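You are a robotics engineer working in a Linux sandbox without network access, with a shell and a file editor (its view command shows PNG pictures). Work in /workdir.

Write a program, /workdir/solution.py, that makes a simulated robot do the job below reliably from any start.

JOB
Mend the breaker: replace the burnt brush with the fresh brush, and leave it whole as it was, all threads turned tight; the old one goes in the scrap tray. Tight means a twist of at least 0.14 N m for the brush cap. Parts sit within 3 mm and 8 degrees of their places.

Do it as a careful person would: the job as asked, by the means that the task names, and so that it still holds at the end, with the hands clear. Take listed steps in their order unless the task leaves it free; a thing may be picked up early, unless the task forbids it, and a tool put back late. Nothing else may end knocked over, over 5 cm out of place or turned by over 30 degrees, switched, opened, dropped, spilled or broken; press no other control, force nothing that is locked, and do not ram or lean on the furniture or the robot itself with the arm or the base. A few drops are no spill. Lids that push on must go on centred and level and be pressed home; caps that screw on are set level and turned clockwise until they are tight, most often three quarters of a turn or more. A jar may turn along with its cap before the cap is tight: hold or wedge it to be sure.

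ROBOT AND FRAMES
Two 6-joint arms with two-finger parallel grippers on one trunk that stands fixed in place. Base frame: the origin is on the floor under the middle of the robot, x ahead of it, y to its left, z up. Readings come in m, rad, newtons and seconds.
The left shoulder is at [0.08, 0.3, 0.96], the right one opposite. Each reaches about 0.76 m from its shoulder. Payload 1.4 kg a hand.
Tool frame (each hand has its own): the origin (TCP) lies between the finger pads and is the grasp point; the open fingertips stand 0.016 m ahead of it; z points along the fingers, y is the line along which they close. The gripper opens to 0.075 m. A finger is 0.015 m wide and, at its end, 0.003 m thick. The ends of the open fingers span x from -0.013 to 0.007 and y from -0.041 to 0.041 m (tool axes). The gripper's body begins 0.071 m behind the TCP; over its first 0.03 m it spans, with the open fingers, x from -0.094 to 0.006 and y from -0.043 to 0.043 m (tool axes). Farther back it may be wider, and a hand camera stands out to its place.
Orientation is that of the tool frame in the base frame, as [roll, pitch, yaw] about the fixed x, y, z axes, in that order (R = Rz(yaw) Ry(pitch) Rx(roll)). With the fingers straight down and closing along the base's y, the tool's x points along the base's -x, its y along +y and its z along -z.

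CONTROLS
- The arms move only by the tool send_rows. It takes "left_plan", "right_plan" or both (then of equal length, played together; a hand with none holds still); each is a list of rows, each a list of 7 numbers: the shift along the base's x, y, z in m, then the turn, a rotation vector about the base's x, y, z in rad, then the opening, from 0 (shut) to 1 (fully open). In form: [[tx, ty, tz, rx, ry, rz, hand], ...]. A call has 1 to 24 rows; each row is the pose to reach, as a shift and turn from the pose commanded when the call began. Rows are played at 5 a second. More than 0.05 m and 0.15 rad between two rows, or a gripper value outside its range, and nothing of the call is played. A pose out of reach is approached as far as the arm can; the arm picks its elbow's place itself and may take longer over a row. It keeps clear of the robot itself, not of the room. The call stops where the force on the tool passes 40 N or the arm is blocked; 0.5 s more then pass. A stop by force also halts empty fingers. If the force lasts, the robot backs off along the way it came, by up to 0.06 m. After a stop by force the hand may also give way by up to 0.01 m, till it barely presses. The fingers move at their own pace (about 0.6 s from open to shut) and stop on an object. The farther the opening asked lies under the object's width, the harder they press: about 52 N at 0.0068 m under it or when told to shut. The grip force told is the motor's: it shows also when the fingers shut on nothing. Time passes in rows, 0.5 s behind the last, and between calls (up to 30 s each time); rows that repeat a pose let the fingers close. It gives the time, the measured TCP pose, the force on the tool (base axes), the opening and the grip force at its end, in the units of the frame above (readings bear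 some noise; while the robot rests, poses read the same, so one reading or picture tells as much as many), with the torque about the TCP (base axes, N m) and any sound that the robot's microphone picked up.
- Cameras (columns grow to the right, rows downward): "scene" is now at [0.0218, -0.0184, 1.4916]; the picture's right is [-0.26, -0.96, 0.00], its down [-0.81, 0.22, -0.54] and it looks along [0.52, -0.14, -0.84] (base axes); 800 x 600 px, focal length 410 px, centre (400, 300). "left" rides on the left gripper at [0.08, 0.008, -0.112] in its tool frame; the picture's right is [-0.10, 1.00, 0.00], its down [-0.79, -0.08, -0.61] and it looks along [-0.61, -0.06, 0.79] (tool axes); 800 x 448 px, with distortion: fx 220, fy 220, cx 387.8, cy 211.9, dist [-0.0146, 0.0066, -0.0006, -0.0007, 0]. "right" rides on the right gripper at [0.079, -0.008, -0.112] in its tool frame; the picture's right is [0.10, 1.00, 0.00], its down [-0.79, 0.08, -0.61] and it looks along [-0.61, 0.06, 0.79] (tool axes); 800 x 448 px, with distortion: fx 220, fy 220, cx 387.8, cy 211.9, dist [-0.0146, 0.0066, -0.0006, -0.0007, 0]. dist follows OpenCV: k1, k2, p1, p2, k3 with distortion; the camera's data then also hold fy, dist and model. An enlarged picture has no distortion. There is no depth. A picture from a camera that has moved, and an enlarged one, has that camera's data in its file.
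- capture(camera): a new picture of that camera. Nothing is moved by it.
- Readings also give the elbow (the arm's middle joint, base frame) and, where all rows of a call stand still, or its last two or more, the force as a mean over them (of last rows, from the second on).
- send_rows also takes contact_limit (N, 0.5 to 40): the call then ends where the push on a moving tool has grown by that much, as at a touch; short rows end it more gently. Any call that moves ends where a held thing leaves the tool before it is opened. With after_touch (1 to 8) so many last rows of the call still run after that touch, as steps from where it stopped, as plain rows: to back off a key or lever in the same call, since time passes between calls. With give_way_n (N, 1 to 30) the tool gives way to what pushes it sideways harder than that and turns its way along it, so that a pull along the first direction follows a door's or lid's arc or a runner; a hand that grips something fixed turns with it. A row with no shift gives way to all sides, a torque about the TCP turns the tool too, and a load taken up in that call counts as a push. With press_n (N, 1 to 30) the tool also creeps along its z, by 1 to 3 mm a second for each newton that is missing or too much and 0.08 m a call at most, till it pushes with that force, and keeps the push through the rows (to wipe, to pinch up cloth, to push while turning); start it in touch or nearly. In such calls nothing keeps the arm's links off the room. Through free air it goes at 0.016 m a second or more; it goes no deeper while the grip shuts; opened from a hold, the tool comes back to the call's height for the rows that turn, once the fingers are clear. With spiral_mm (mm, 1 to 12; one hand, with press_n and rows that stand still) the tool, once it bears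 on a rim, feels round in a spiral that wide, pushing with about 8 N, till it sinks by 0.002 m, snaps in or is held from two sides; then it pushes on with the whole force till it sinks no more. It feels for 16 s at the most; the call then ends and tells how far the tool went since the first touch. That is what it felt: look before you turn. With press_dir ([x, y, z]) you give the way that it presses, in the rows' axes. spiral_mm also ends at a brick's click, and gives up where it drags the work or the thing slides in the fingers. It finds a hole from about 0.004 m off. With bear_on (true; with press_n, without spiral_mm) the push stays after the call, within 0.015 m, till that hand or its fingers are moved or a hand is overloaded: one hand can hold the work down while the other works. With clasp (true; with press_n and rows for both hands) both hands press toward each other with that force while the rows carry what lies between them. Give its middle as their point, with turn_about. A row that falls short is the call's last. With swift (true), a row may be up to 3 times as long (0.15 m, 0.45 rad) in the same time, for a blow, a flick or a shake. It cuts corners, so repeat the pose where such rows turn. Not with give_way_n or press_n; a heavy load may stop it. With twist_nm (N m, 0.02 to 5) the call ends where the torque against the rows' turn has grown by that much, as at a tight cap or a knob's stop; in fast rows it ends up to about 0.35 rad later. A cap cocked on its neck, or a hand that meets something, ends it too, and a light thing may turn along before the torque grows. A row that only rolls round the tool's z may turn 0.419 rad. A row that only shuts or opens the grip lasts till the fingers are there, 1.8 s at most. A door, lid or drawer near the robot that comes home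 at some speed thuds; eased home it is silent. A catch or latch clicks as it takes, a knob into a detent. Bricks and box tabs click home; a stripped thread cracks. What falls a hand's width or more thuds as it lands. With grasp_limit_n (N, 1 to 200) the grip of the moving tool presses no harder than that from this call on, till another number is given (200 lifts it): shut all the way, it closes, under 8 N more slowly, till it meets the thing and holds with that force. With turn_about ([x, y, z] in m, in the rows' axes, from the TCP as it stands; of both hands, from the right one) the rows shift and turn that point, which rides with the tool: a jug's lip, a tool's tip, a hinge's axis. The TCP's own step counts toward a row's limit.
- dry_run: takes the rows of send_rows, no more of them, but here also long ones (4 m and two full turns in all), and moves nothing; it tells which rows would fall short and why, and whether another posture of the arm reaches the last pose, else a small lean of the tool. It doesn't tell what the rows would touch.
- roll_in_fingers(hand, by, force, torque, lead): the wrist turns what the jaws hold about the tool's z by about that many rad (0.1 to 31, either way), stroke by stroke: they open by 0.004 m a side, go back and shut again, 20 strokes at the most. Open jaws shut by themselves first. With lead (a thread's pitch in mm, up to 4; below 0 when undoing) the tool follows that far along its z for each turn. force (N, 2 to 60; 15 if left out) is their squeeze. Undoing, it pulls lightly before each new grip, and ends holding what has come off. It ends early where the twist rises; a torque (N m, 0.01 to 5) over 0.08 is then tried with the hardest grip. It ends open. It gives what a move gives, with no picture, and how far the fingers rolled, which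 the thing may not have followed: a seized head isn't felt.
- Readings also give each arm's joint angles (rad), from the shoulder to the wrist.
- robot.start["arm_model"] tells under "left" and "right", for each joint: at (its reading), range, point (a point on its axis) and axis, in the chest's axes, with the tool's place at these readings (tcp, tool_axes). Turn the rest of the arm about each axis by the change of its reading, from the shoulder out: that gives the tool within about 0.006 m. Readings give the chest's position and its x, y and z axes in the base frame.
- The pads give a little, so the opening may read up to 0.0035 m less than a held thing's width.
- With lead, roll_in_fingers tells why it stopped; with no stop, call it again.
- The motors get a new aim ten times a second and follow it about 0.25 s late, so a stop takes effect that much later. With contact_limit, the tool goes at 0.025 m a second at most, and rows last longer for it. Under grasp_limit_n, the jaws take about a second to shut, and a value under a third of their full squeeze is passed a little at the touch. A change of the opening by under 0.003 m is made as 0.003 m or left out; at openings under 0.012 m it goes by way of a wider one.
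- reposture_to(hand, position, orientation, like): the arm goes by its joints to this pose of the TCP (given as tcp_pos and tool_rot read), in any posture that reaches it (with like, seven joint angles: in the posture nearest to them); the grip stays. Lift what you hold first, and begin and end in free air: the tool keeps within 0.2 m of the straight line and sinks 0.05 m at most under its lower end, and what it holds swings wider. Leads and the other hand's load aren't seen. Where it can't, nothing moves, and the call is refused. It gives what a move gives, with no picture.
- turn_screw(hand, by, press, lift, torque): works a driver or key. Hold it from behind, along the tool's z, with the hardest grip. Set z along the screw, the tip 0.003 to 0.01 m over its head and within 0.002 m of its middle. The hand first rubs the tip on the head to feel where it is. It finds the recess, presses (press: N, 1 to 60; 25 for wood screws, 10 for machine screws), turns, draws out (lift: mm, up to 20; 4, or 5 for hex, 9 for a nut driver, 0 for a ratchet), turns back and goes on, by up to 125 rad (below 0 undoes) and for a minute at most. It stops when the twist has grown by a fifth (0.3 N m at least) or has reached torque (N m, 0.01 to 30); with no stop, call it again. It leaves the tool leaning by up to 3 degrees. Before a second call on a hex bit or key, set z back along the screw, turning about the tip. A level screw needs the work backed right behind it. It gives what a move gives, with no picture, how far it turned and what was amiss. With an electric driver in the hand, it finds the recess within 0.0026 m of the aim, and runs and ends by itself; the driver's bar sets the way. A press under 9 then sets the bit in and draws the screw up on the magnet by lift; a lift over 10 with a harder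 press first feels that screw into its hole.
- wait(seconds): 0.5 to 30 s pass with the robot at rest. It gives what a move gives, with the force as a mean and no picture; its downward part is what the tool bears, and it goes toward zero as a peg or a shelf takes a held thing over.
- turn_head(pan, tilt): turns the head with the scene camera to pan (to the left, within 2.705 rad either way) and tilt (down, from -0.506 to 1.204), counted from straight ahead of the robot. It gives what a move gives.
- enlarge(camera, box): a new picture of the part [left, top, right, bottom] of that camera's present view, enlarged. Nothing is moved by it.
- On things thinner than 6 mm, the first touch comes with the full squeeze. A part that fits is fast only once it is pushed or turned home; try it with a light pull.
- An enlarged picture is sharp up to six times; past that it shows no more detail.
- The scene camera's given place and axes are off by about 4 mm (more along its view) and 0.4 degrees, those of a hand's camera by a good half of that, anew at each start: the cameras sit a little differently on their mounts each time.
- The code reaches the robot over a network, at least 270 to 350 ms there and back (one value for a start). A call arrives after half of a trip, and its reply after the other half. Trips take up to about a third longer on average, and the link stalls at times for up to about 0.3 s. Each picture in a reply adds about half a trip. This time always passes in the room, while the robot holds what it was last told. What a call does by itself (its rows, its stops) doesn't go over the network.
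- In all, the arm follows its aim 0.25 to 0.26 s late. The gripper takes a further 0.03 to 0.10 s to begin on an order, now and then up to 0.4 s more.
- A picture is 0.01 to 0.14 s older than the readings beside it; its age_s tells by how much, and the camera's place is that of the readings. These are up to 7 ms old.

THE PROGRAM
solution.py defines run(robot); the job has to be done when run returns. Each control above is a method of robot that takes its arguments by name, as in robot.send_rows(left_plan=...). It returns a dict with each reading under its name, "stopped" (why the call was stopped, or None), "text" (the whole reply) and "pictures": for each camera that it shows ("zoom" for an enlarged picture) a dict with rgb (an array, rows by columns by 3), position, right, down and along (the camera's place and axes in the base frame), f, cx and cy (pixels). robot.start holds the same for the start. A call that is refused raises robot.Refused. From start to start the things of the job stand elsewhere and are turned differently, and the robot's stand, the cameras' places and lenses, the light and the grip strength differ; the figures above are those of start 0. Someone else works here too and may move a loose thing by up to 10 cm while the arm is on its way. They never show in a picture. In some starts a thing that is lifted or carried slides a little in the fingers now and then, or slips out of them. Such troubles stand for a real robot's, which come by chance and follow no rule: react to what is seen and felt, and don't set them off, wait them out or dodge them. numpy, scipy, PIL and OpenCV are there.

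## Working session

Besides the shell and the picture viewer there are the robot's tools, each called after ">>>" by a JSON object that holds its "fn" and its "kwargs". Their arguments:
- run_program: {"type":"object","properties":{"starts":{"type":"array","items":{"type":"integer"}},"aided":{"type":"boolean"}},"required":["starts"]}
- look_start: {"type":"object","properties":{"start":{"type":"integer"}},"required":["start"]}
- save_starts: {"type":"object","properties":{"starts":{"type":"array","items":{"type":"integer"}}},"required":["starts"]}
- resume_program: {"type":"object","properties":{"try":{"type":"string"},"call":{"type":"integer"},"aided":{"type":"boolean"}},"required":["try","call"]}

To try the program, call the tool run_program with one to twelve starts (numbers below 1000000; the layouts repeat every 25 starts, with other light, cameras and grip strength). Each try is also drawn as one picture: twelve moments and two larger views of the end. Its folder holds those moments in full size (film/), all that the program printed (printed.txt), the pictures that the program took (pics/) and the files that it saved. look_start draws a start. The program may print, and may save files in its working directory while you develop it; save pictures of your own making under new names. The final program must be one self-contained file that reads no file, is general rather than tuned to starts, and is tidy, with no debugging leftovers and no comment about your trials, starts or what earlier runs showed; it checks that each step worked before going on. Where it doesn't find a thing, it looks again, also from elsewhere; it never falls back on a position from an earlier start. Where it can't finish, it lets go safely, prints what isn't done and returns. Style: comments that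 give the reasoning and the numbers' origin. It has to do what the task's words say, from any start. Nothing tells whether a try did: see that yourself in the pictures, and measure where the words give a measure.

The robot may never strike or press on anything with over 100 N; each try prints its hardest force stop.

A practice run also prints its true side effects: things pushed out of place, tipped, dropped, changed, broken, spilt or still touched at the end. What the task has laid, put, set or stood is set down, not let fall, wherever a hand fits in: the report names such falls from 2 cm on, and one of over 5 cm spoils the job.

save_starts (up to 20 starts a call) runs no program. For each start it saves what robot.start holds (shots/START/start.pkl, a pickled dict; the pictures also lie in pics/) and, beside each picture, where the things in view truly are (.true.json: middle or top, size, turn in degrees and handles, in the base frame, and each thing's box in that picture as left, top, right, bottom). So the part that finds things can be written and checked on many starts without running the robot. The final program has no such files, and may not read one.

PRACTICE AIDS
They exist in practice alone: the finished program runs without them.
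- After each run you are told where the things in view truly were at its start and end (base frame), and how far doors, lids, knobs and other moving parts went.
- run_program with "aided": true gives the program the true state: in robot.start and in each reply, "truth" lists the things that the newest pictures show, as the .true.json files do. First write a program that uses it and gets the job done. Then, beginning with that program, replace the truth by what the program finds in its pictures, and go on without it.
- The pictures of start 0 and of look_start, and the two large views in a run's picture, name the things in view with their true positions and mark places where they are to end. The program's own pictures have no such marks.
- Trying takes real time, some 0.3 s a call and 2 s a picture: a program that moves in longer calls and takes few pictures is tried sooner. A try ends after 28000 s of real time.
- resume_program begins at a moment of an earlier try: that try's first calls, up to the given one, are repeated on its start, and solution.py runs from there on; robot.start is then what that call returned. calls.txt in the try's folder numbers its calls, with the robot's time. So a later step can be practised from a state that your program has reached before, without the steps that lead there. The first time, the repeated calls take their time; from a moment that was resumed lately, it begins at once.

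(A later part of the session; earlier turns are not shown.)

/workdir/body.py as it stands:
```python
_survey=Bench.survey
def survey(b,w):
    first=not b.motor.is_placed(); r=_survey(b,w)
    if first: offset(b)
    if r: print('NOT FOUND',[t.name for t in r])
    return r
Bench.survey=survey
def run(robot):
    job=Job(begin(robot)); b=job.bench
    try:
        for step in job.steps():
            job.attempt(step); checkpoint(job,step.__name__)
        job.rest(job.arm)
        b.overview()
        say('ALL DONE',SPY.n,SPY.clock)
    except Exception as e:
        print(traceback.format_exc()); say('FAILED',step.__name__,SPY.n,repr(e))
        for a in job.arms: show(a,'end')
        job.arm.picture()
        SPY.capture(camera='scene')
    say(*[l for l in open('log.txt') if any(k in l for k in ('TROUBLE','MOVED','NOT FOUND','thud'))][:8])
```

```bash
cd /workdir && ls && wc -l src/*.py harness.py body.py && cat src/a_*.py src/b_*.py
```

```text
__pycache__
ba.py
body.py
body_full.py
cams.pkl
col.py
conv.py
crop.py
dev.py
ed.py
errm.py
errm2.py
fit3.py
fit4.py
fitdims.py
fitdims2.py
fitfing.py
fitfing2.py
fitfing3.py
harness.py
kin.py
lag.py
lag2.py
lib0.py
mk.sh
o1.txt
off.py
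pics
rect.py
runs
scan.py
sheet.py
shots
solution.py
src
src_v1
start0
t1.py
t2.py
t3.py
t4.py
t5.py
t6.py
t_blk.py
t_est.py
t_sur.py
t_tray.py
tmp.png
tmp0.png
tmp1.png
tmp2.png
tmp3.png
tmp4.png
tmp5.png
tmp6.png
tri.py
v
x_arm.py
  114 src/a_geom.py
  214 src/b_fit.py
  131 src/c_shapes.py
  267 src/d_arm.py
   78 src/e_look.py
  182 src/f_bench.py
  343 src/g_hands.py
  215 src/h_job.py
    2 src/z_run.py
   96 harness.py
   21 body.py
 1663 total
from itertools import product, takewhile

import cv2
import numpy as np
from scipy.ndimage import gaussian_filter1d, map_coordinates
from scipy.spatial.transform import Rotation

MM = 0.001
DEG = np.pi / 180
UP = np.array([0.0, 0.0, 1.0])


class Trouble(Exception):
    """A step did not work out; the text says what was seen or felt."""


# ---------------------------------------------------------------- poses (4 x 4 matrices)

def pose(p=(0, 0, 0), R=None):
    T = np.eye(4)
    T[:3, 3] = p
    if R is not None:
        T[:3, :3] = R
    return T


def rot(v):
    return cv2.Rodrigues(np.array(v, float))[0]


def rotvec(R):
    return Rotation.from_matrix(R).as_rotvec()


def from_axes(axes):
    """The true rotation nearest to three rounded axes."""
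    return Rotation.from_matrix(np.array(axes, float).T).as_matrix()


def inv(T):
    return pose(-T[:3, :3].T @ T[:3, 3], T[:3, :3].T)


def apply(T, P):
    return np.asarray(P, float) @ T[:3, :3].T + T[:3, 3]


def nudged(T, x):
    """T shifted by x[:3] and turned about its own origin by x[3:], both in the outer axes."""
    return pose(T[:3, 3] + x[:3], rot(x[3:6]) @ T[:3, :3])


def gap(T, goal):
    """The nudge that takes T to goal."""
    return np.r_[goal[:3, 3] - T[:3, 3], rotvec(goal[:3, :3] @ T[:3, :3].T)]


def raised(T, dz):
    return pose(UP * dz) @ T


def turned(T, centre, angle):
    """T turned about the plumb line through centre."""
    return upright(centre, angle) @ pose(-np.asarray(centre)) @ T


def line(T, goal, step):
    """Evenly spaced poses after T up to goal; a turn counts as in a row's limits."""
    d = gap(T, goal)
    n = int(np.ceil(max(stride(d) / step, 1e-9)))
    return [nudged(T, d * (i + 1) / n) for i in range(n)]


def stride(d):
    return max(norm(d[:3]), norm(d[3:]) * 0.3)


def eased(length, step):
    """Shares of a way, one a row, that start and end softly: an abrupt stop leaves the arm ringing."""
    n = int(np.ceil(max(1.5 * length / step, np.sqrt(length / 0.003), 1e-9)))
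    t = np.arange(1, n + 1) / n
    return t * t * (3 - 2 * t)


def upright(p, yaw=0.0):
    return pose(p, rot(UP * yaw))


def yaw_of(T):
    return np.arctan2(T[1, 0], T[0, 0])


def tilt_of(T):
    return np.arccos(np.clip(T[2, 2], -1, 1))


def norm(v):
    return float(np.linalg.norm(v))


def wrap(a, period=2 * np.pi):
    return (a + period / 2) % period - period / 2


def tool_axes(heading, lean):
    """Fingers down, then leaning by `lean` toward `heading`; the jaws close level."""
    return rot(UP * heading) @ rot([0, -lean, 0]) @ np.diag([-1.0, 1.0, -1.0])


def spread(x, y, z, rx, ry, rz):
    """How far a pose may be off (one sigma), given in mm and degrees."""
    return np.array([x * MM, y * MM, z * MM, rx * DEG, ry * DEG, rz * DEG])


# ---------------------------------------------------------------- fitting outlines to pictures

# A part's outline is sought as a step in a mix of log(R, G, B): brightness and colour cast
# only add constants to these, so the steps keep their size under any light.
RED, TEAL, WOOD, BRASS = (1, -1, 0), (-1, 0, 1), (1, 0, -1), (0.6, 0.4, -1)
DARK, BRIGHT, WHITE, GREY = (-0.3, -0.4, -0.3), (0.3, 0.4, 0.3), (1, 0, 0), (0.8, -1.6, 0.8)
GLARE = (0.15, 0.2, 0.15)
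# Each cue has three mixes, of which the strongest counts: glossy parts change with the view,
# and pale ones lose their colour in a strong light.
CUES = {
    'red': [RED, RED, GLARE], 'teal': [TEAL] * 3, 'wood': [WOOD, WOOD, GLARE], 'brass': [BRASS, BRASS, GLARE],
    'white': [WHITE] * 3, 'dark': [DARK] * 3,
    'steel': [BRIGHT, GREY, GREY], 'black': [DARK, GREY, GREY], 'glossy': [DARK, BRIGHT, GREY],
}


def box(x, y, z):
    return np.array([(a, b, c) for a in x for b in y for c in z], float)


def lathe(profile, n=48):
    """Corners of a round solid about z, from its (radius, height) pairs."""
    a = np.arange(n) * 2 * np.pi / n
    return np.vstack([np.c_[r * np.cos(a), r * np.sin(a), np.full(n, z)] for r, z in profile])


def placed(T, parts):
    """A shape is a list of convex parts (corners, cue), the nearest first; cue None only hides."""
    return [(apply(T, V), cue) for V, cue in parts]


def hiding(parts):
    return [(V, None) for V, _ in parts]


class View:
    """An undistorted picture and the pose at which its camera was read."""

    def __init__(self, pic):
        rgb = np.asarray(pic['rgb'])
        self.f, self.c = float(pic['f']), np.array([pic['cx'], pic['cy']], float)
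        if pic.get('dist') is not None and np.any(pic['dist']):
            K = np.array([[self.f, 0, self.c[0] - 0.5], [0, self.f, self.c[1] - 0.5], [0, 0, 1]])
            rgb = cv2.undistort(rgb, K, np.array(pic['dist'], float))
        self.rgb = rgb.astype(np.float32)
        self.log = np.log(cv2.GaussianBlur(self.rgb, (0, 0), 0.8) + 12)
        self.read = pose(pic['position'], from_axes([pic['right'], pic['down'], pic['along']]))
        self.size = np.array(rgb.shape[1::-1])

    def project(self, P):
        """Pixels of points given in the camera's own frame."""
        return self.f * P[..., :2] / np.maximum(P[..., 2:], 0.01) + self.c

    def on_level(self, cam, uv, z):
        """Where the rays of pixels uv meet the height z, the camera standing at cam."""
        uv = np.asarray(uv, float)
        ray = np.concatenate([(uv - self.c) / self.f, np.ones(uv.shape[:-1] + (1,))], -1)
        ray = ray @ cam[:3, :3].T
        return cam[:3, 3] + ray * (z - cam[2, 3]) / np.minimum(ray[..., 2:], -1e-3)


def sample(img, uv):
    """Bilinear look-up; pixel centres lie at half numbers."""
    flat = (uv.reshape(-1, 2) - 0.5).T[::-1]
    out = [map_coordinates(img[..., k], flat, order=1, mode='nearest') for k in range(3)]
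    return np.stack(out, -1).reshape(uv.shape[:-1] + (3,))


class Outline:
    """Points along the visible outline of parts (in the camera's frame), tied to their corners."""

    def __init__(self, view, parts, step=6.0, margin=4):
        self.view = view
        hidden = np.zeros(view.size[::-1], np.uint8)
        rows, first = [np.zeros((0, 15))], 0
        for k, (V, cue) in enumerate(parts):
            far = V[V[:, 2].argmax()]
            if far[2] > 0.02:
                if V[:, 2].min() < 0.015:       # a part that reaches behind the camera only hides
                    V, cue = far + (V - far) / np.maximum((far[2] - V[:, 2:]) / (far[2] - 0.015), 1), None
                uv = view.project(V)
                hull = cv2.convexHull(uv.astype(np.float32), returnPoints=False).ravel()
                if cue and len(hull) > 2:
                    rows.append(self._walk(uv, V[:, 2], hull, first, k, cue, step, hidden))
                corners = np.clip(uv[hull] - 0.5, -30000, 30000).round().astype(np.int32)
                cv2.fillConvexPoly(hidden, corners, 1)
                cv2.polylines(hidden, [corners], True, 1, 2 * margin)
            first += len(V)
        rows = np.vstack(rows)
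        self.a, self.b, self.part = rows[:, :3].T.astype(int)
        self.t, self.normal, self.cue = rows[:, 3:4], rows[:, 4:6], rows[:, 6:].reshape(-1, 3, 3)
        # How far off a right edge may be found: half a pixel, and 0.2 mm for the shapes' faults.
        self.blur = np.hypot(0.5, view.f * 0.2 * MM / np.vstack([V for V, _ in parts])[self.a, 2])

    def _walk(self, uv, depth, hull, first, k, cue, step, hidden):
        nxt = np.roll(hull, -1)
        d = uv[nxt] - uv[hull]
        length = np.hypot(*d.T) + 1e-9
        ends = np.cumsum(length)
        s = np.arange(step / 2, min(ends[-1], 20000), step)
        i = np.searchsorted(ends, s)
        t = 1 - (ends[i] - s) / length[i]
        p = uv[hull[i]] + d[i] * t[:, None]
        n = d[i][:, ::-1] * [1, -1] / length[i, None]
        n *= np.sign(((p - uv[hull].mean(0)) * n).sum(1))[:, None]
        ok = ((p > 5) & (p < self.view.size - 5)).all(1)
        ok[ok] = hidden[p[ok, 1].astype(int), p[ok, 0].astype(int)] == 0
        t = t * depth[hull[i]] / (t * depth[hull[i]] + (1 - t) * depth[nxt[i]])     # undoes the perspective
        return np.c_[hull[i] + first, nxt[i] + first, np.full(len(s), k), t, n,
                     np.tile(np.ravel(CUES[cue]), (len(s), 1))][ok]

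    def pixels(self, parts):
        V = np.vstack([V for V, _ in parts])
        return self.view.project(V[self.a] * (1 - self.t) + V[self.b] * self.t)

    def seek(self, uv, reach):
        """For each point the way along its normal to the best edge within reach, and its contrast."""
        s = np.arange(-reach - 5, reach + 5.01, 0.5)
        line = uv[:, None] + s[:, None] * self.normal[:, None]
        along = self.normal[:, None, ::-1] * [1.5, -1.5]
        rgb = sum(sample(self.view.rgb, line + k * along) for k in (-1, 0, 1)) / 3
        log = np.log(gaussian_filter1d(rgb, 1.0, axis=1) + 12)
        drop = -6 * gaussian_filter1d(log, 2.4, axis=1, order=1)
        drop = np.einsum('nsc,nkc->nsk', drop, self.cue).max(2)
        peak = (drop >= np.roll(drop, 1, 1)) & (drop >= np.roll(drop, -1, 1)) & (abs(s) <= reach)
        score = np.tanh(drop / 0.25) * peak * np.exp(-0.5 * (s / (1.2 * reach)) ** 2)
        j = np.clip(score.argmax(1), 10, len(s) - 11)
        rows = np.arange(len(uv))[:, None]
        # The log shifts an edge toward its dark side, so the fine place is taken from the plain
        # colours: the steepest point of the change from the inner to the outer colour.
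        near = rgb[rows, j[:, None] + np.arange(-10, 11)]
        change = near[:, 14:17].mean(1) - near[:, 4:7].mean(1)
        slope = gaussian_filter1d((near * change[:, None]).sum(2), 1.6, axis=1, order=1)
        m = 7 + slope[:, 7:14].argmax(1)
        lo, mid, hi = slope[rows, m[:, None] + [-1, 0, 1]].T
        fine = m - 10 + np.clip(0.5 * (lo - hi) / np.minimum(lo - 2 * mid + hi, -1e-6), -1, 1)
        return s[j] + 0.5 * fine, (drop * (score > 0))[rows[:, 0], j]


class Fit:
    """Moves the numbers x of model(x), a list of parts for each view, till the outlines match.

    spread is how far x may lie from zero (one sigma). share is the part of the outline that
    found its edge, spread_left what doubt remains.
    """

    def __init__(self, views, model, spread, start=None):
        self.views, self.model, self.spread = views, model, np.asarray(spread, float)
        self.x = np.zeros(len(self.spread)) if start is None else np.array(start, float)
        self.share, self.count, self.spread_left = 0.0, 0, self.spread

    def _linear(self, step):
        parts = self.model(self.x)
        lines = [Outline(v, p, step) for v, p in zip(self.views, parts)]
        uv = [o.pixels(p) for o, p in zip(lines, parts)]
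        moved = [self.model(self.x + 1e-3 * e) for e in np.diag(self.spread)]
        J = [np.stack([o.pixels(m[k]) - uv[k] for m in moved], -1) / (1e-3 * self.spread)
             for k, o in enumerate(lines)]
        return lines, uv, J

    def search(self, widths=(32, 22, 15, 10, 7, 5), tries=700, seed=0):
        """Coarse stage: an ever narrower random search for the best inside-outside contrast."""
        rng = np.random.default_rng(seed)
        cov = np.diag(self.spread ** 2)
        for width in widths:
            lines, uv, J = self._linear(14.0)
            if sum(map(len, uv)) < 8:
                break
            soft = [cv2.GaussianBlur(v.log, (0, 0), width / 3) for v in self.views]
            dx = np.zeros(len(self.x))
            for _ in range(2):
                trial = dx + rng.standard_normal((tries, len(dx))) @ np.linalg.cholesky(cov).T
                score = -0.4 * (((self.x + trial) / self.spread) ** 2).sum(1)
                for o, p, j, img in zip(lines, uv, J, soft):
                    at = p + np.einsum('nij,tj->tni', j, trial)
                    ends = [np.clip(at + k * 0.6 * width * o.normal, 0, o.view.size - 1).astype(int)
                            for k in (-1, 1)]
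                    inner, outer = [img[e[..., 1], e[..., 0]] for e in ends]
                    contrast = np.einsum('tnc,nkc->tnk', inner - outer, o.cue).max(2)
                    score += np.tanh(contrast / 0.3).sum(1)
                best = trial[np.argsort(-score)[:tries // 12]]
                dx = best.mean(0)
                cov = 0.3 * cov + np.atleast_2d(np.cov(best.T))
            self.x = self.x + dx
        return self

    def refine(self, reaches=(10, 7, 5, 3, 3)):
        """Fine stage: least squares on the found edges, with outliers weighed down."""
        prior = np.diag(self.spread ** -2.0)
        for reach in reaches:
            lines, uv, J = self._linear(5.0)
            if sum(map(len, uv)) < 8:
                self.share, self.count = 0.0, 0
                break
            found = [o.seek(p, reach) if len(p) else (np.zeros(0),) * 2 for o, p in zip(lines, uv)]
            way, contrast = [np.concatenate(c) for c in zip(*found)]
            A = np.vstack([np.einsum('ni,nij->nj', o.normal, j) for o, j in zip(lines, J)])
            trust = np.clip(contrast / 0.12 - 0.3, 0, 1)
            blur = np.concatenate([o.blur for o in lines])
            dx = np.zeros(len(self.x))
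            for scale in np.geomspace(reach, reach / 5, 6):
                # Neighbouring points err together: about eight count as one.
                w = trust / (1 + ((way - A @ dx) / np.maximum(scale, 1.2 * blur)) ** 2) ** 2 / (8 * blur ** 2)
                H = (A.T * w) @ A + prior
                dx = np.linalg.solve(H, (A.T * w) @ way - prior @ self.x)
            self.x = self.x + dx
            self.lines, self.left = lines, way - A @ dx
            self.good = (abs(self.left) < 2.4 * blur) & (trust > 0.3)
            self.share, self.count = float(self.good.mean()), int(self.good.sum())
            self.cov = np.linalg.inv(H)
            self.spread_left = np.sqrt(np.diag(self.cov))
        return self
```

```bash
cd /workdir && cat src/c_*.py src/d_*.py
```

```text
# ---------------------------------------------------------------- the things' shapes

# All sizes are in metres and were measured by fitting these outlines to close-up pictures.
# The motor's frame lies on the table under the brush holder, x along the motor away from its
# shaft. Every loose part has its frame in the middle of its foot.
TABLE = 0.74


def lying(profile):
    """A round solid about the motor's axis, from its (radius, x) pairs."""
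    return lathe(profile) @ np.array([[0, 0, -1.0], [0, 1, 0], [1, 0, 0]]) + [0, 0, 0.058]


def brick(length, width, low, high):
    return box([-length / 2, length / 2], [-width / 2, width / 2], [low, high])


def rounded(length, width, radius, heights):
    ring = lathe([(radius, z) for z in heights], 24) @ rot(UP * 7.5 * DEG)
    return ring + np.sign(ring) * [length / 2 - radius, width / 2 - radius, 0]


def above(shape, z):
    """What shows of a shape that is sunk that deep in something."""
    return [(np.maximum(V, [-1, -1, z]), cue) for V, cue in shape if V[:, 2].max() > z]


MOTOR = [
    (brick(0.018, 0.011, 0.122, 0.122), 'dark'),                                # slot
    (lathe([(0.013, 0.1115), (0.013, 0.121), (0.012, 0.122)]), 'brass'),        # holder
    (lathe([(0.0206, 0.111), (0.0275, 0.106), (0.0275, 0.093)]), None),         # boss
    (box([-0.1152, -0.0548], [-0.0152, 0.0152], [0.1049]), 'white'),            # label
    (box([-0.031, -0.007], [-0.054, 0.054], [0.01, 0.047]), None),              # chocks
    (box([-0.122, -0.097], [-0.054, 0.054], [0.01, 0.047]), None),
    (lying([(0.046, -0.137), (0.046, -0.128)]), None),                          # seams
    (lying([(0.046, -0.044), (0.046, -0.03)]), None),
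    (lying([(0.046, -0.13), (0.046, -0.04)]), 'teal'),                          # housing
    (lying([(0.044, -0.034), (0.044, 0.0256), (0.04, 0.038), (0.03, 0.044)]), 'teal'),
    (lying([(0.049, -0.1446), (0.049, -0.1369)]), 'white'),                     # flange
    (box([-0.1393, 0.0437], [-0.062, 0.062], [0, 0.0096]), 'wood'),             # cradle
]
BLOCK = [(brick(0.052, 0.0442, 0, 0.0134), 'wood')]
# The tray's walls mirror the mat, so only its rim is sought.
TRAY = [(rounded(0.1085, 0.088, 0.009, [0.028]), 'steel'), (rounded(0.1085, 0.088, 0.009, [0, 0.028]), None)]
COVER = [(lathe([(0.0258, 0), (0.0251, 0.0372), (0.0225, 0.04)]), 'red')]
CAP = [(lathe([(0.0155, 0.03)]), 'glossy'), (lathe([(0.017, 0), (0.017, 0.027)]), 'black')]


def brush(head_cue):
    return [(brick(0.0164, 0.0096, 0.0437, 0.0437), 'glossy'),
            (brick(0.0164, 0.0096, 0.0317, 0.0437), head_cue),
            (brick(0.014, 0.008, 0.023, 0.0317), None),                         # spring
            (brick(0.017, 0.01, 0, 0.022), 'black')]


# Heights over the table at which the parts' feet sit, and the holder's mouth.
COVER_SEAT, CAP_SEAT, BRUSH_SEAT, MOUTH = 0.106, 0.111, 0.092, 0.122
BLOCK_SEAT, TRAY_FLOOR = 0.003, 0.004


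PADS = 0.009        # the fingers pinch this far ahead of the TCP, 7 mm behind their tips
# Sections of a finger in the tool frame, measured from its pad: tip, knee and root.
FINGER = [box([0.0065, -0.006], [0, 0.0029], [0.016]), box([0.0063, -0.033], [0, 0.0076], [-0.0103]),
          box([0.006, -0.073], [0, 0.0285], [-0.06])]
PALM = box([-0.094, 0.006], [-0.065, 0.065], [-0.11, -0.06])
HAND_CAMERA = box([0.055, 0.11], [-0.03, 0.03], [-0.135, -0.09])


def both_fingers(corners, width):
    return [(corners + [0, width / 2, 0]) * [1, side, 1] for side in (1, -1)]


def hand_shape(width):
    tip, knee, root = FINGER
    return [(V, None) for V in both_fingers(np.r_[tip, knee], width)
            + both_fingers(np.r_[knee, root], width) + [PALM]]


def finger_edges(width):
    """The outer edges of the fingers' front faces; the inner edges shine, so they are hidden."""
    tip, knee, root = [V[:2] for V in FINGER]
    inner = np.array([tip[0] - UP * 1.5 * MM, root[0], root[0] + [0, MM, 0]])
    seam = np.array([knee[0], knee[1] - [0, MM, 0], knee[0] - UP * MM])
    parts = [(inner, None), (seam, None), (np.r_[tip, knee], 'black'), (np.r_[knee, root], 'black')]
    return [(V, cue) for corners, cue in parts for V in both_fingers(corners, width)]


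def hand_points(width):
    """Points all over the hand, for keeping it clear of things."""
    tip, knee, root = FINGER
    finger = np.vstack([a + (b - a) * t for a, b in ((tip, knee), (knee, root)) for t in (0, 0.33, 0.67)])
    solids = [box(*np.linspace(V.min(0), V.max(0), n).T) for V, n in ((PALM, 5), (HAND_CAMERA, 3))]
    return np.vstack(both_fingers(finger, width) + solids)


class Thing:
    """A shape and where it is believed to be.

    Loose parts also have their width between the jaws and the height at which they are pinched.
    """
    NOWHERE = pose([5, 0, 0])

    def __init__(self, name, shape, colour=None, width=0.0, grip=0.0, is_round=False, T=NOWHERE):
        self.name, self.whole, self.shape, self.colour, self.T = name, shape, shape, colour, T
        self.width, self.grip, self.is_round = width, grip, is_round
        self.low = np.array([V.min(0) for V, _ in shape])
        self.high = np.array([V.max(0) for V, _ in shape])
        self.height = self.high[:, 2].max()
        self.corners = box(*np.c_[self.low.min(0), self.high.max(0)])

    def is_placed(self):
        return self.T[0, 3] < 2

    def sink(self, depth):
        self.shape = above(self.whole, depth)

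    def point(self, height=0.0):
        return apply(self.T, UP * height)

    def top(self):
        return apply(self.T, self.corners)[:, 2].max()

    def carries(self, other):
        return other is not self and bool(self.distance(other.T[None, :3, 3]) < 0.002)

    def distance(self, P):
        """How near the points P come to the boxes round its parts."""
        P = apply(inv(self.T), P)[:, None]
        return np.linalg.norm(np.maximum(np.maximum(self.low - P, P - self.high), 0), axis=2).min()


# ---------------------------------------------------------------- the arms

JAWS = 0.075
LONGEST_ROW = 0.043     # a row may take 0.05 m and 0.15 rad
# Friction lets each joint trail its aim by this much, and it takes about PRESLIDE of travel to
# build that lag up; both were measured by reversing small moves in free air.
LAG = np.array([0.27, 0.58, 0.56, 0.45, 0.42, 0.40]) * DEG
PRESLIDE = 0.2 * DEG
GEAR_PLAY = 0.15 * DEG


class Chain:
    """An arm's joints as the robot itself reckons them."""

    def __init__(self, start, side):
        model = start['arm_model'][side]
        real = [i for i, (low, high) in enumerate(model['range']) if high > low]
        chest = pose(start['chest position'], from_axes(start['chest axes']))
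        self.home = np.array(model['at'])[real]
        self.low, self.high = np.array(model['range'])[real].T
        self.points = apply(chest, model['point'])[real]
        axes = np.array(model['axis'])[real] @ chest[:3, :3].T
        self.axes = axes / np.linalg.norm(axes, axis=1, keepdims=True)
        self.tool = chest @ pose(model['tcp'], from_axes(model['tool_axes']))

    def forward(self, q):
        """The tool's pose, its Jacobian and a point on each joint."""
        T, axes, points = np.eye(4), np.zeros((6, 3)), np.zeros((6, 3))
        for i, (axis, point) in enumerate(zip(self.axes, self.points)):
            axes[i], points[i] = T[:3, :3] @ axis, apply(T, point)
            R = rot(axis * (q[i] - self.home[i]))
            T = T @ pose(point - R @ point, R)
        T = T @ self.tool
        return T, np.c_[np.cross(axes, T[:3, 3] - points), axes].T, points

    def solve(self, goal, q):
        """Joint angles for goal, sought from q, and by how much they miss it."""
        weight = np.array([1, 1, 1, 0.2, 0.2, 0.2])
        for _ in range(30):
            T, J, _ = self.forward(q)
            miss, J = gap(T, goal) * weight, J * weight[:, None]
            if norm(miss) < 1e-5:
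                break
            dq = np.linalg.solve(J.T @ J + 2e-5 * np.eye(6), J.T @ miss)
            q = np.clip(q + dq * min(1, 0.4 / max(abs(dq).max(), 1e-9)), self.low, self.high)
        return q, norm(miss)


class Errors:
    """A Kalman filter on why the tool is not where it is read.

    Its state has six numbers each for the joints' zeros, their sag under the arm's weight, their
    gear play, the arm's base, and a rest that fades as the arm moves on.
    """
    REST = spread(0.8, 0.8, 0.8, 0.17, 0.17, 0.12)

    def __init__(self, chain):
        self.chain, self.play = chain, np.zeros(6)
        self.x = np.zeros(30)
        self.x[12] = -0.8 * GEAR_PLAY       # no weight holds the base joint to one side of its play
        self.P = np.diag(np.r_[np.array([1, 1.5, 1.5, 4, 2, 3]) * DEG, [1 * DEG] * 6, [0.06 * DEG] * 6,
                               spread(25, 15, 10, 0.7, 0.7, 1), self.REST] ** 2)
        # However large the joints' errors, the fingertips lie within a centimetre or so.
        F = self.effect(chain.home)[:3]
        self.P -= self.P @ F.T @ np.linalg.solve(F @ self.P @ F.T + np.eye(3) * 0.011 ** 2, F @ self.P)

    def effect(self, q):
        """The matrix from the state to the nudge from the read to the true tool."""
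        T, J, points = self.chain.forward(q)
        # Rough link masses in kg: only the way the load changes with posture matters.
        links = [(1, 1.2, (points[1] + points[2]) / 2), (2, 1.0, (points[2] + points[3]) / 2),
                 (3, 0.4, points[4]), (5, 0.8, (points[5] + T[:3, 3]) / 2)]
        load = sum((np.arange(6) <= last) * mass * ((c - points)[:, 0] * J[4] - (c - points)[:, 1] * J[3])
                   for last, mass, c in links)
        base = np.eye(6)
        base[:3, 3:] = np.cross(np.eye(3), T[:3, 3] - points[0]).T
        return np.c_[J, J * load, J * self.play, base, np.eye(6)]

    def moved(self, dq):
        self.play = np.clip(self.play + dq / GEAR_PLAY, -1, 1)
        keep = np.r_[np.ones(24), [np.exp(-norm(dq) / 0.5 - min(norm(dq), 0.02))] * 6]
        self.x *= keep
        self.P *= np.outer(keep, keep)
        self.P[24:, 24:] += np.diag(self.REST ** 2 * (1 - keep[24:] ** 2))

    def belief(self, q):
        """The nudge and its covariance, with a little room for the outlines' own faults."""
        F = self.effect(q)
        return F @ self.x, F @ self.P @ F.T + np.diag(spread(0.2, 0.2, 0.2, 0.06, 0.06, 0.06) ** 2)

    def learn(self, q, mean, cov):
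        """Takes over what a picture has made of belief(q)."""
        before, doubt = self.belief(q)
        gain = np.linalg.solve(doubt, self.effect(q) @ self.P).T
        self.x += gain @ (mean - before)
        self.P -= gain @ (doubt - cov) @ gain.T
        self.P = (self.P + self.P.T) / 2


class Arm:
    """Moves a hand by its true pose, and keeps track of the thing in it."""

    def __init__(self, robot, side):
        self.robot, self.side = robot, side
        self.chain = Chain(robot.start, side)
        self.errors = Errors(self.chain)
        self.q, self.lag = self.chain.home, np.zeros(6)
        self.held, self.hold, self.snapped = None, np.eye(4), False
        self.take(robot.start)
        self.opening, self.sign = self.width, 1 if side == 'left' else -1
        self.lens = View(robot.start['pictures'][side])
        self.given_mount = self.mount = inv(self.read) @ self.lens.read
        self.knows_itself = False

    def take(self, reply):
        def get(name):
            return np.array(reply[f'{self.side}_{name}'], float)

        self.force, self.torque = get('wrist_force'), get('wrist_torque')
        self.width = float(get('gripper_width'))
        self.snapped = self.snapped or 'snap' in reply['text']
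        self.stands_at(pose(get('tcp_pos'), Rotation.from_euler('xyz', get('tool_rot')).as_matrix()))

    def stands_at(self, read):
        q = self.chain.solve(read, self.q)[0]
        self.errors.moved(q - self.q)
        self.read, self.q, self.lag = read, q, self.lag + self.q - q
        self.update()

    def update(self):
        self.T = nudged(self.read, self.errors.effect(self.q) @ self.errors.x)
        if self.held:
            self.held.T = self.T @ self.hold

    def holds(self):
        return abs(self.width - self.held.width) < 3.5 * MM

    def joints_for(self, goal, q):
        """Joint readings that put the true tool at goal, and by how much they miss it."""
        for _ in range(2):
            q, miss = self.chain.solve(nudged(goal, -self.errors.effect(q) @ self.errors.x), q)
        return q, miss

    def ease(self, q):
        """How far a posture is from the arm's limits.

        Ease 1 leaves 15 degrees at each joint and the elbow bent by 55: straighter, it moves
        half a degree and more for each millimetre, and fine work gets hard.
        """
        room = np.minimum(q - self.chain.low, self.chain.high - q).min()
        J = self.chain.forward(q)[1] * [[1], [1], [1], [0.2], [0.2], [0.2]]
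        return min(room / (15 * DEG), np.linalg.svd(J)[1][-1] / 0.045)

    def reaches(self, goal, ease=0.6):
        q, miss = self.joints_for(goal, self.chain.home)
        return miss < 1e-4 and self.ease(q) > ease

    def send(self, rows, **options):
        rows = [[float(v) for v in row] + [float(np.clip(self.opening / JAWS, 0, 1))] for row in rows]
        reply = self.robot.send_rows(**{f'{self.side}_plan': rows}, **options)
        self.take(reply)
        return reply['stopped']

    def play(self, path, free=True, **options):
        """Plays joint angles, one set a row, leading each joint by its lag. Returns why it stopped."""
        last, lead = self.q, np.clip(self.lag, -LAG, LAG)
        aims = [self.chain.forward(self.q + self.lag)[0]]
        for q in path:
            lead += (LAG * np.sign(q - last) - lead) * (1 - np.exp(-abs(q - last) / PRESLIDE))
            aims += line(aims[-1], self.chain.forward(q + lead)[0], LONGEST_ROW)
            last = q
        for k in range(0, len(aims) - 1, 24):
            rows = [gap(aims[k], aim) for aim in aims[k:k + 25]]
            stopped = self.send(rows[1:], **options)
            if stopped:
                # The robot takes its aim back along the rows, to where the tool has got.
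                way = np.linspace(rows[:-1], rows[1:], 10).reshape(-1, 6)
                along = (way - gap(aims[k], self.read)) @ (rows[-1] * [1, 1, 1, 0.003, 0.003, 0.003])
                aim = nudged(aims[k], way[abs(along).argmin()])
                self.lag = (self.chain.solve(aim, self.q)[0] - self.q) * ('measured' not in stopped)
                return stopped
        self.lag = last + lead - self.q
        if free:
            self.lag = (self.lag + lead) / 2    # what is left over is made up by the next move
        return None

    def follow(self, goals, **options):
        """Plays true tool poses, one a row."""
        path = [self.q]
        for goal in goals:
            q, miss = self.joints_for(goal, path[-1])
            if miss > 2 * MM:
                raise Trouble(f'the {self.side} arm is at the end of its reach')
            path.append(q)
        return self.play(path[1:], **options)

    def move(self, goal, step=0.03):
        """A straight move through free air."""
        d = gap(self.T, goal)
        self.unhindered(self.follow([nudged(self.T, d * t) for t in eased(stride(d), step)]))

    def arc(self, q, to):
        """The true tool poses of a move that turns all joints evenly."""
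        path = np.linspace(q, to, 2 + int(abs(to - q).max() / (2.5 * DEG)))
        return [nudged(self.chain.forward(q)[0], self.errors.effect(q) @ self.errors.x) for q in path]

    def swing(self, to):
        """Turns all joints evenly; unlike a straight line, this stays within reach."""
        poses = self.arc(self.q, to)
        length = max(stride(gap(a, b)) for a, b in zip(poses, poses[1:])) * (len(poses) - 1)
        self.unhindered(self.play([self.q + (to - self.q) * t for t in eased(length, 0.03)]))

    def unhindered(self, stopped):
        if stopped:
            raise Trouble(f'the {self.side} arm {stopped}')

    def settle(self, goal, within=1.0 * MM):
        """Creeps up on goal; each step lands about a millimetre off, so it may take several."""
        self.move(goal)
        for _ in range(7):
            d = gap(self.T, goal)
            if norm(d[:3]) < within and norm(d[3:]) < 0.6 * DEG * within / MM:
                break
            self.move(goal)

    def jaws(self, opening, force=None):
        """Opens or shuts the fingers where they stand."""
        self.opening = opening
        options = {} if force is None else {'grasp_limit_n': force}
        for _ in range(4):
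            before = self.width
            if self.send([np.zeros(6)], **options):
                self.lag = np.zeros(6)
            if abs(self.width - opening) < 1.5 * MM or abs(self.width - before) < 0.5 * MM:
                break

    def picture(self, at=None, times=2.0):
        """The hand camera's view, enlarged round the point at, once the arm has come to rest."""
        for _ in range(4):
            if at is None:
                picture = self.robot.capture(camera=self.side)['pictures'][self.side]
            else:
                half = self.lens.size / (2 * times)
                middle = self.lens.project(apply(inv(self.T @ self.mount), at))
                middle = np.clip(middle, half, self.lens.size - half)
                corners = [int(v) for v in np.r_[middle - half, middle + half]]
                picture = self.robot.enlarge(camera=self.side, box=corners)['pictures']['zoom']
            view, before = View(picture), self.read
            self.stands_at(view.read @ inv(self.given_mount))
            if stride(gap(before, self.read)) < 1.5 * MM:
                break
        return view

    def find_fingers(self):
        """Finds how the camera really sits on the hand; two openings give the fingers' distance."""
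        views, edges = [], []
        for opening in (0.02, JAWS):
            self.jaws(opening)
            views.append(self.picture(apply(self.T, UP * -0.005), 3.6))
            edges.append(finger_edges(self.width))
        fit = Fit(views, lambda x: [placed(inv(pose(x) @ self.given_mount), e) for e in edges], [2.5 * MM] * 3)
        if fit.search((20, 14, 10, 7, 5, 4)).refine((6, 4, 3, 3)).share < 0.7:
            return False
        self.mount = pose(fit.x) @ self.given_mount
        return True
```

```bash
cd /workdir && cat src/e_*.py src/f_*.py
```

```text
# ---------------------------------------------------------------- looking with a hand's camera

def nearest_first(things, motor, camera):
    """Sorts things so that each comes before those that it can hide."""
    def depth(thing):
        eye, middle = apply(inv(motor.T), [camera[:3, 3], thing.point()])[:, :2]
        edge = np.clip(middle, motor.corners[0, :2], motor.corners[-1, :2])
        behind_motor = (eye - edge) @ (middle - edge) < 0
        return 1 if thing is motor else 2 * behind_motor, norm(middle - eye) - 2 * thing.top()

    return sorted(things, key=depth)


class Sight:
    """One picture, fitted with the tool's pose and the poses of the loose things.

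    loose maps things to their spread; a held thing's is in tool axes, about the pads.
    The motor is the landmark; all other things only hide what lies behind them.
    """

    def __init__(self, arm, view, things, motor, loose, shaken=0.0):
        self.arm, self.motor, self.loose = arm, motor, loose
        self.mean, cov = arm.errors.belief(arm.q)
        self.root = np.linalg.cholesky(cov + np.diag(Errors.REST * shaken) ** 2)
        self.hand = Thing('hand', hand_shape(arm.width), T=arm.T)
        others = nearest_first([t for t in things if t is not arm.held], motor, arm.T @ arm.mount)
        self.order = [t for t in (arm.held, self.hand) if t] + others
        self.owner = np.concatenate([[k] * len(t.shape) for k, t in enumerate(self.order)])
        self.fit = Fit([view], self.model, np.ones(6 + 6 * len(loose)))

    def poses(self, u):
        arm = self.arm
        tool = nudged(arm.read, self.mean + self.root @ u[:6])
        found = {self.hand: tool, arm.held: tool @ arm.hold}
        for (thing, sigma), x in zip(self.loose.items(), u[6:].reshape(-1, 6)):
            if thing is arm.held:
                found[thing] = tool @ nudged(pose(UP * PADS), sigma * x) @ pose(UP * -PADS) @ arm.hold
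            else:
                found[thing] = nudged(thing.T, sigma * x)
        return found

    def model(self, u):
        found = self.poses(u)
        back, parts = inv(found[self.hand] @ self.arm.mount), []
        for thing in self.order:
            shape = thing.shape if thing is self.motor or thing in self.loose else hiding(thing.shape)
            parts += placed(back @ found.get(thing, thing.T), shape)
        return [parts]

    def tally(self, thing):
        """How many points of a thing's outline are in view, and the share that found an edge."""
        if not self.fit.count:
            return 0, 0.0
        good = self.fit.good[self.owner[self.fit.lines[0].part] == self.order.index(thing)]
        return len(good), float(good.mean()) if len(good) else 0.0

    def quality(self):
        """The poorest share among the outlines: about 0.9 for a right fit, under 0.5 for a wrong one.

        From low beside it the motor shows little but its dark side, so then it counts for less.
        """
        count, share = self.tally(self.motor)
        shares = [share if count >= 10 else 0.0 for count, share in map(self.tally, self.loose)]
        aside = self.loose and norm((self.arm.T[:3, 3] - self.motor.point())[:2]) > 0.05
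        return min(shares + [share + 0.25 + 20 / (count + 1) if aside else share * (count > 60)])

    def accept(self):
        arm, u = self.arm, self.fit.x
        found = self.poses(u)
        arm.errors.learn(arm.q, self.mean + self.root @ u[:6],
                         self.root @ self.fit.cov[:6, :6] @ self.root.T)
        for thing in self.loose:
            thing.T = found[thing]
        if arm.held:
            arm.hold = inv(found[self.hand]) @ found[arm.held]
        arm.update()


# ---------------------------------------------------------------- the bench, from the head's camera

class TopView:
    """The head camera's picture laid flat on the table, with its colours taken against the mat's."""
    CELL, CORNER, CELLS = 0.0025, np.array([0.15, -0.5]), (240, 440)

    def __init__(self, view, camera):
        self.view, self.camera = view, camera
        self.xy = self.CORNER + self.CELL * np.moveaxis(np.indices(self.CELLS), 0, -1)
        self.mat = np.zeros(2)
        tint = self.tint(0.0)[:120]
        green = (tint[..., 0] < -0.06) & (tint[..., 0] > -0.27) & (tint[..., 1] < -0.05)
        if green.sum() < 500:
            raise Trouble('the green mat is not in view')
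        self.mat = np.median(tint[green], axis=0)
        mat = np.pad(cv2.medianBlur(self.mask('mat', 0.0).astype(np.uint8), 5), 1)
        self.bare = cv2.distanceTransform(mat, cv2.DIST_L2, 5)[1:-1, 1:-1] * self.CELL

    def tint(self, height):
        """log(R/G) and log(B/G) of what stands that high over each cell, less the mat's."""
        P = np.dstack([self.xy, np.full(self.CELLS, TABLE + height)])
        uv = self.view.project(apply(inv(self.camera), P))
        log = sample(self.view.log, uv)
        tint = log[..., [0, 2]] - log[..., [1]] - self.mat
        return np.where(((uv > 0) & (uv < self.view.size)).all(2)[..., None], tint, 9.0)

    def mask(self, colour, height):
        """Against the mat grey reads (0.15, 0.12), teal (-0.2, 0.13), wood (0.33, -0.14), red over 0.3."""
        r, b = np.moveaxis(self.tint(height), -1, 0)
        return {'mat': (abs(r) < 0.09) & (abs(b) < 0.075),
                'teal': (r < -0.07) & (b > 0.05),
                'wood': (r > 0.1) & (b < 0.02) & (r - b > 0.16),
                'grey': (r > 0.06) & (r < 0.26) & (b > 0.055) & (b < 0.3),
                'red': (r > 0.14) & (b > -0.02) & (b < 0.3)}[colour]

    def patches(self, colour, height, length, width, most=3):
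        """The best places (score, pose) of a rectangle of that colour with none of it round about."""
        mask = self.mask(colour, height).astype(np.float32)
        n = int((length / 2 + 0.035) / self.CELL)
        grid = self.CELL * np.moveaxis(np.indices((2 * n + 1,) * 2) - n, 0, -1)
        yaws = np.arange(0, 180, 10) * DEG if length > width else [0.0]
        scores = []
        for yaw in yaws:
            out = (abs(grid @ rot(UP * yaw)[:2, :2]) - [length / 2, width / 2]).max(2)
            inside, ring = out <= 0, (out > 0.004) & (out < 0.016)
            scores.append(cv2.filter2D(mask, -1, inside / inside.sum() - ring / ring.sum()))
        best, which, found = np.max(scores, 0), np.argmax(scores, 0), []
        for _ in range(most):
            cell = np.unravel_index(best.argmax(), best.shape)
            if best[cell] > 0.15:
                found.append(upright([*self.xy[cell], TABLE], yaws[which[cell]]))
            best[np.linalg.norm(self.xy - self.xy[cell], axis=2) < width] = -1
        return found


HEAD_FAULT = spread(4, 4, 5, 0.4, 0.4, 0.4)     # as the robot's description gives it


class Bench:
    """What stands where on the table."""
    # The plate that carries the arms, as it shows in the head camera's picture.
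    PLATE = Thing('robot', [(box([-0.3, 0.16], [-0.4, 0.4], [0.7, 0.865]), None)], T=np.eye(4))

    def __init__(self, robot):
        self.robot = robot
        self.motor = Thing('motor', MOTOR, 'teal')
        self.block = Thing('block', BLOCK, 'wood')
        self.tray = Thing('scrap tray', TRAY, 'grey')
        # The grips keep the fingertips 2 mm or more over whatever the part sits in.
        self.cover = Thing('cover', COVER, 'red', 0.0505, 0.019, is_round=True)
        self.cap = Thing('cap', CAP, 'grey', 0.0335, 0.015, is_round=True)
        self.burnt = Thing('burnt brush', brush('glossy'), 'grey', 0.0165, 0.041)
        self.fresh = Thing('fresh brush', brush('brass'), 'grey', 0.0165, 0.041)
        self.things = [self.motor, self.block, self.tray, self.cover, self.cap, self.burnt, self.fresh]
        self.burnt.sink(MOUTH - BRUSH_SEAT)
        self.fresh.sink(self.block.height - BLOCK_SEAT)
        self.fault = np.zeros(6)        # of the head camera's given pose

    def seat(self, height):
        return raised(self.motor.T, height)

    def overview(self):
        self.view = View(self.robot.capture(camera='scene')['pictures']['scene'])
        self.top = TopView(self.view, nudged(self.view.read, self.fault))

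    def close_up(self, point, times):
        half = self.view.size / (2 * times)
        middle = np.clip(self.view.project(apply(inv(self.view.read), point)), half, self.view.size - half)
        corners = [int(v) for v in np.r_[middle - half, middle + half]]
        return View(self.robot.enlarge(camera='scene', box=corners)['pictures']['zoom'])

    def fit(self, view, shape, T, sigma, camera_sigma=1e-7, front=()):
        """The share of the outline that fits near T, the pose, and the camera's fault."""
        hiders = [part for thing in front for part in placed(thing.T, hiding(thing.shape))]

        def model(x):
            return [placed(inv(nudged(view.read, self.fault + x[6:])), hiders + placed(nudged(T, x), shape))]

        fit = Fit([view], model, np.r_[sigma + 1e-7, camera_sigma * np.ones(6)])
        fit.search(view.f / 0.8 * np.array([12, 8, 5.5, 4, 3]) * MM, tries=400).refine()
        return fit.share * (fit.count > 15), nudged(T, fit.x), self.fault + fit.x[6:]

    def find_motor(self):
        shape = placed(pose(UP * COVER_SEAT), COVER) + MOTOR[2:]
        for T in self.top.patches('teal', 0.065, 0.17, 0.09):
            view = self.close_up(T[:3, 3] + UP * 0.06, 3.5)
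            # The teal housing's middle lies 45 mm behind the holder, one way or the other.
            share, T, fault = max((self.fit(view, shape, T @ upright([0, 0, 0], flip) @ pose([0.045, 0, 0]),
                                            spread(8, 8, 0, 0, 0, 6), HEAD_FAULT)
                                   for flip in (0, np.pi)), key=lambda found: found[0])
            if share > 0.6:
                self.motor.T, self.fault = T, fault
                self.cover.T, self.cap.T, self.burnt.T = map(self.seat, (COVER_SEAT, CAP_SEAT, BRUSH_SEAT))
                return True
        return False

    def align(self):
        """Corrects the head camera's pose by the motor, which stays where it was found."""
        front = [t for t in self.things if t is not self.motor and t.point()[0] < self.motor.point()[0] + 0.02]
        share, _, fault = self.fit(self.close_up(self.motor.point(0.06), 3.0), MOTOR[2:], self.motor.T,
                                   np.zeros(6), HEAD_FAULT, front)
        if share > 0.6:
            self.fault = fault
        return share > 0.6

    def find(self, thing):
        """Finds a thing that stands on the table: where it was, or at a patch of its colour."""
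        shape, believed = thing.shape, thing.T
        if thing is self.block:
            shape = placed(pose(UP * BLOCK_SEAT), self.fresh.shape) + shape
        size = (thing.high.max(0) - thing.low.min(0))[:2].round(3)
        places = self.top.patches(thing.colour, 0.7 * thing.height, *size, most=5)
        if thing.is_placed():
            places = [upright([*believed[:2, 3], TABLE], yaw_of(believed))] + places
        for T in places:
            thing.T = T
            if self.motor.distance(T[None, :3, 3]) > 0.01:
                view, order = self.close_up(T[:3, 3], 5.0), nearest_first(self.things, self.motor, self.view.read)
                # The block and the tray are so near square that either way round is tried.
                turns = [yaw_of(believed) - yaw_of(T)] if thing.is_round else [0, np.pi / 2]
                share, T, _ = max((self.fit(view, shape, T @ upright([0, 0, 0], turn),
                                            spread(5, 5, 0, 0, 0, 0 if thing.is_round else 10),
                                            front=order[:order.index(thing)]) for turn in turns),
                                  key=lambda found: found[0])
                print('   find', thing.name, round(share, 2), 1000 * T[:3, 3], 1000 * gap(believed, T)[:2])
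                if share > 0.6:
                    thing.T = T
                    return True
        thing.T = believed
        return False

    def survey(self, wanted):
        """Looks the table over, from further head poses if need be. Returns what it did not find."""
        for pan, tilt in ((0.1, 1.1), (0.45, 1.0), (-0.3, 1.0), (0.1, 0.85)):
            self.robot.turn_head(pan=pan, tilt=tilt)
            self.overview()
            if self.align() if self.motor.is_placed() else self.find_motor():
                wanted = [thing for thing in wanted if not self.find(thing)]
                if not wanted:
                    break
        return wanted

    def room(self, P, but=()):
        """How near the points P come to anything that stands on the table, or to the robot."""
        return min(t.distance(P) for t in self.things + [self.PLATE] if t not in but)

    def bare(self, P):
        """How far the mat is bare round the places under the points P."""
        cells = np.round((P[:, :2] - self.top.CORNER) / self.top.CELL).astype(int)
        return self.top.bare[tuple(np.clip(cells, 0, np.array(self.top.CELLS) - 1).T)]

    def free_spots(self, radius):
        """Places with bare mat that far round, the nearest to the holder first.

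        All are on the robot's side of the motor, away from the leaflet that stands behind it.
        """
        spots = self.top.xy[::6, ::6][self.top.bare[::6, ::6] >= radius]
        off = spots - self.motor.point()[:2]
        across = self.motor.T[:2, 1] * np.sign(self.motor.T[0, 1])
        order = np.argsort(np.linalg.norm(off, axis=1))
        return [upright([*spots[k], TABLE]) for k in order if off[k] @ across < 0]
```

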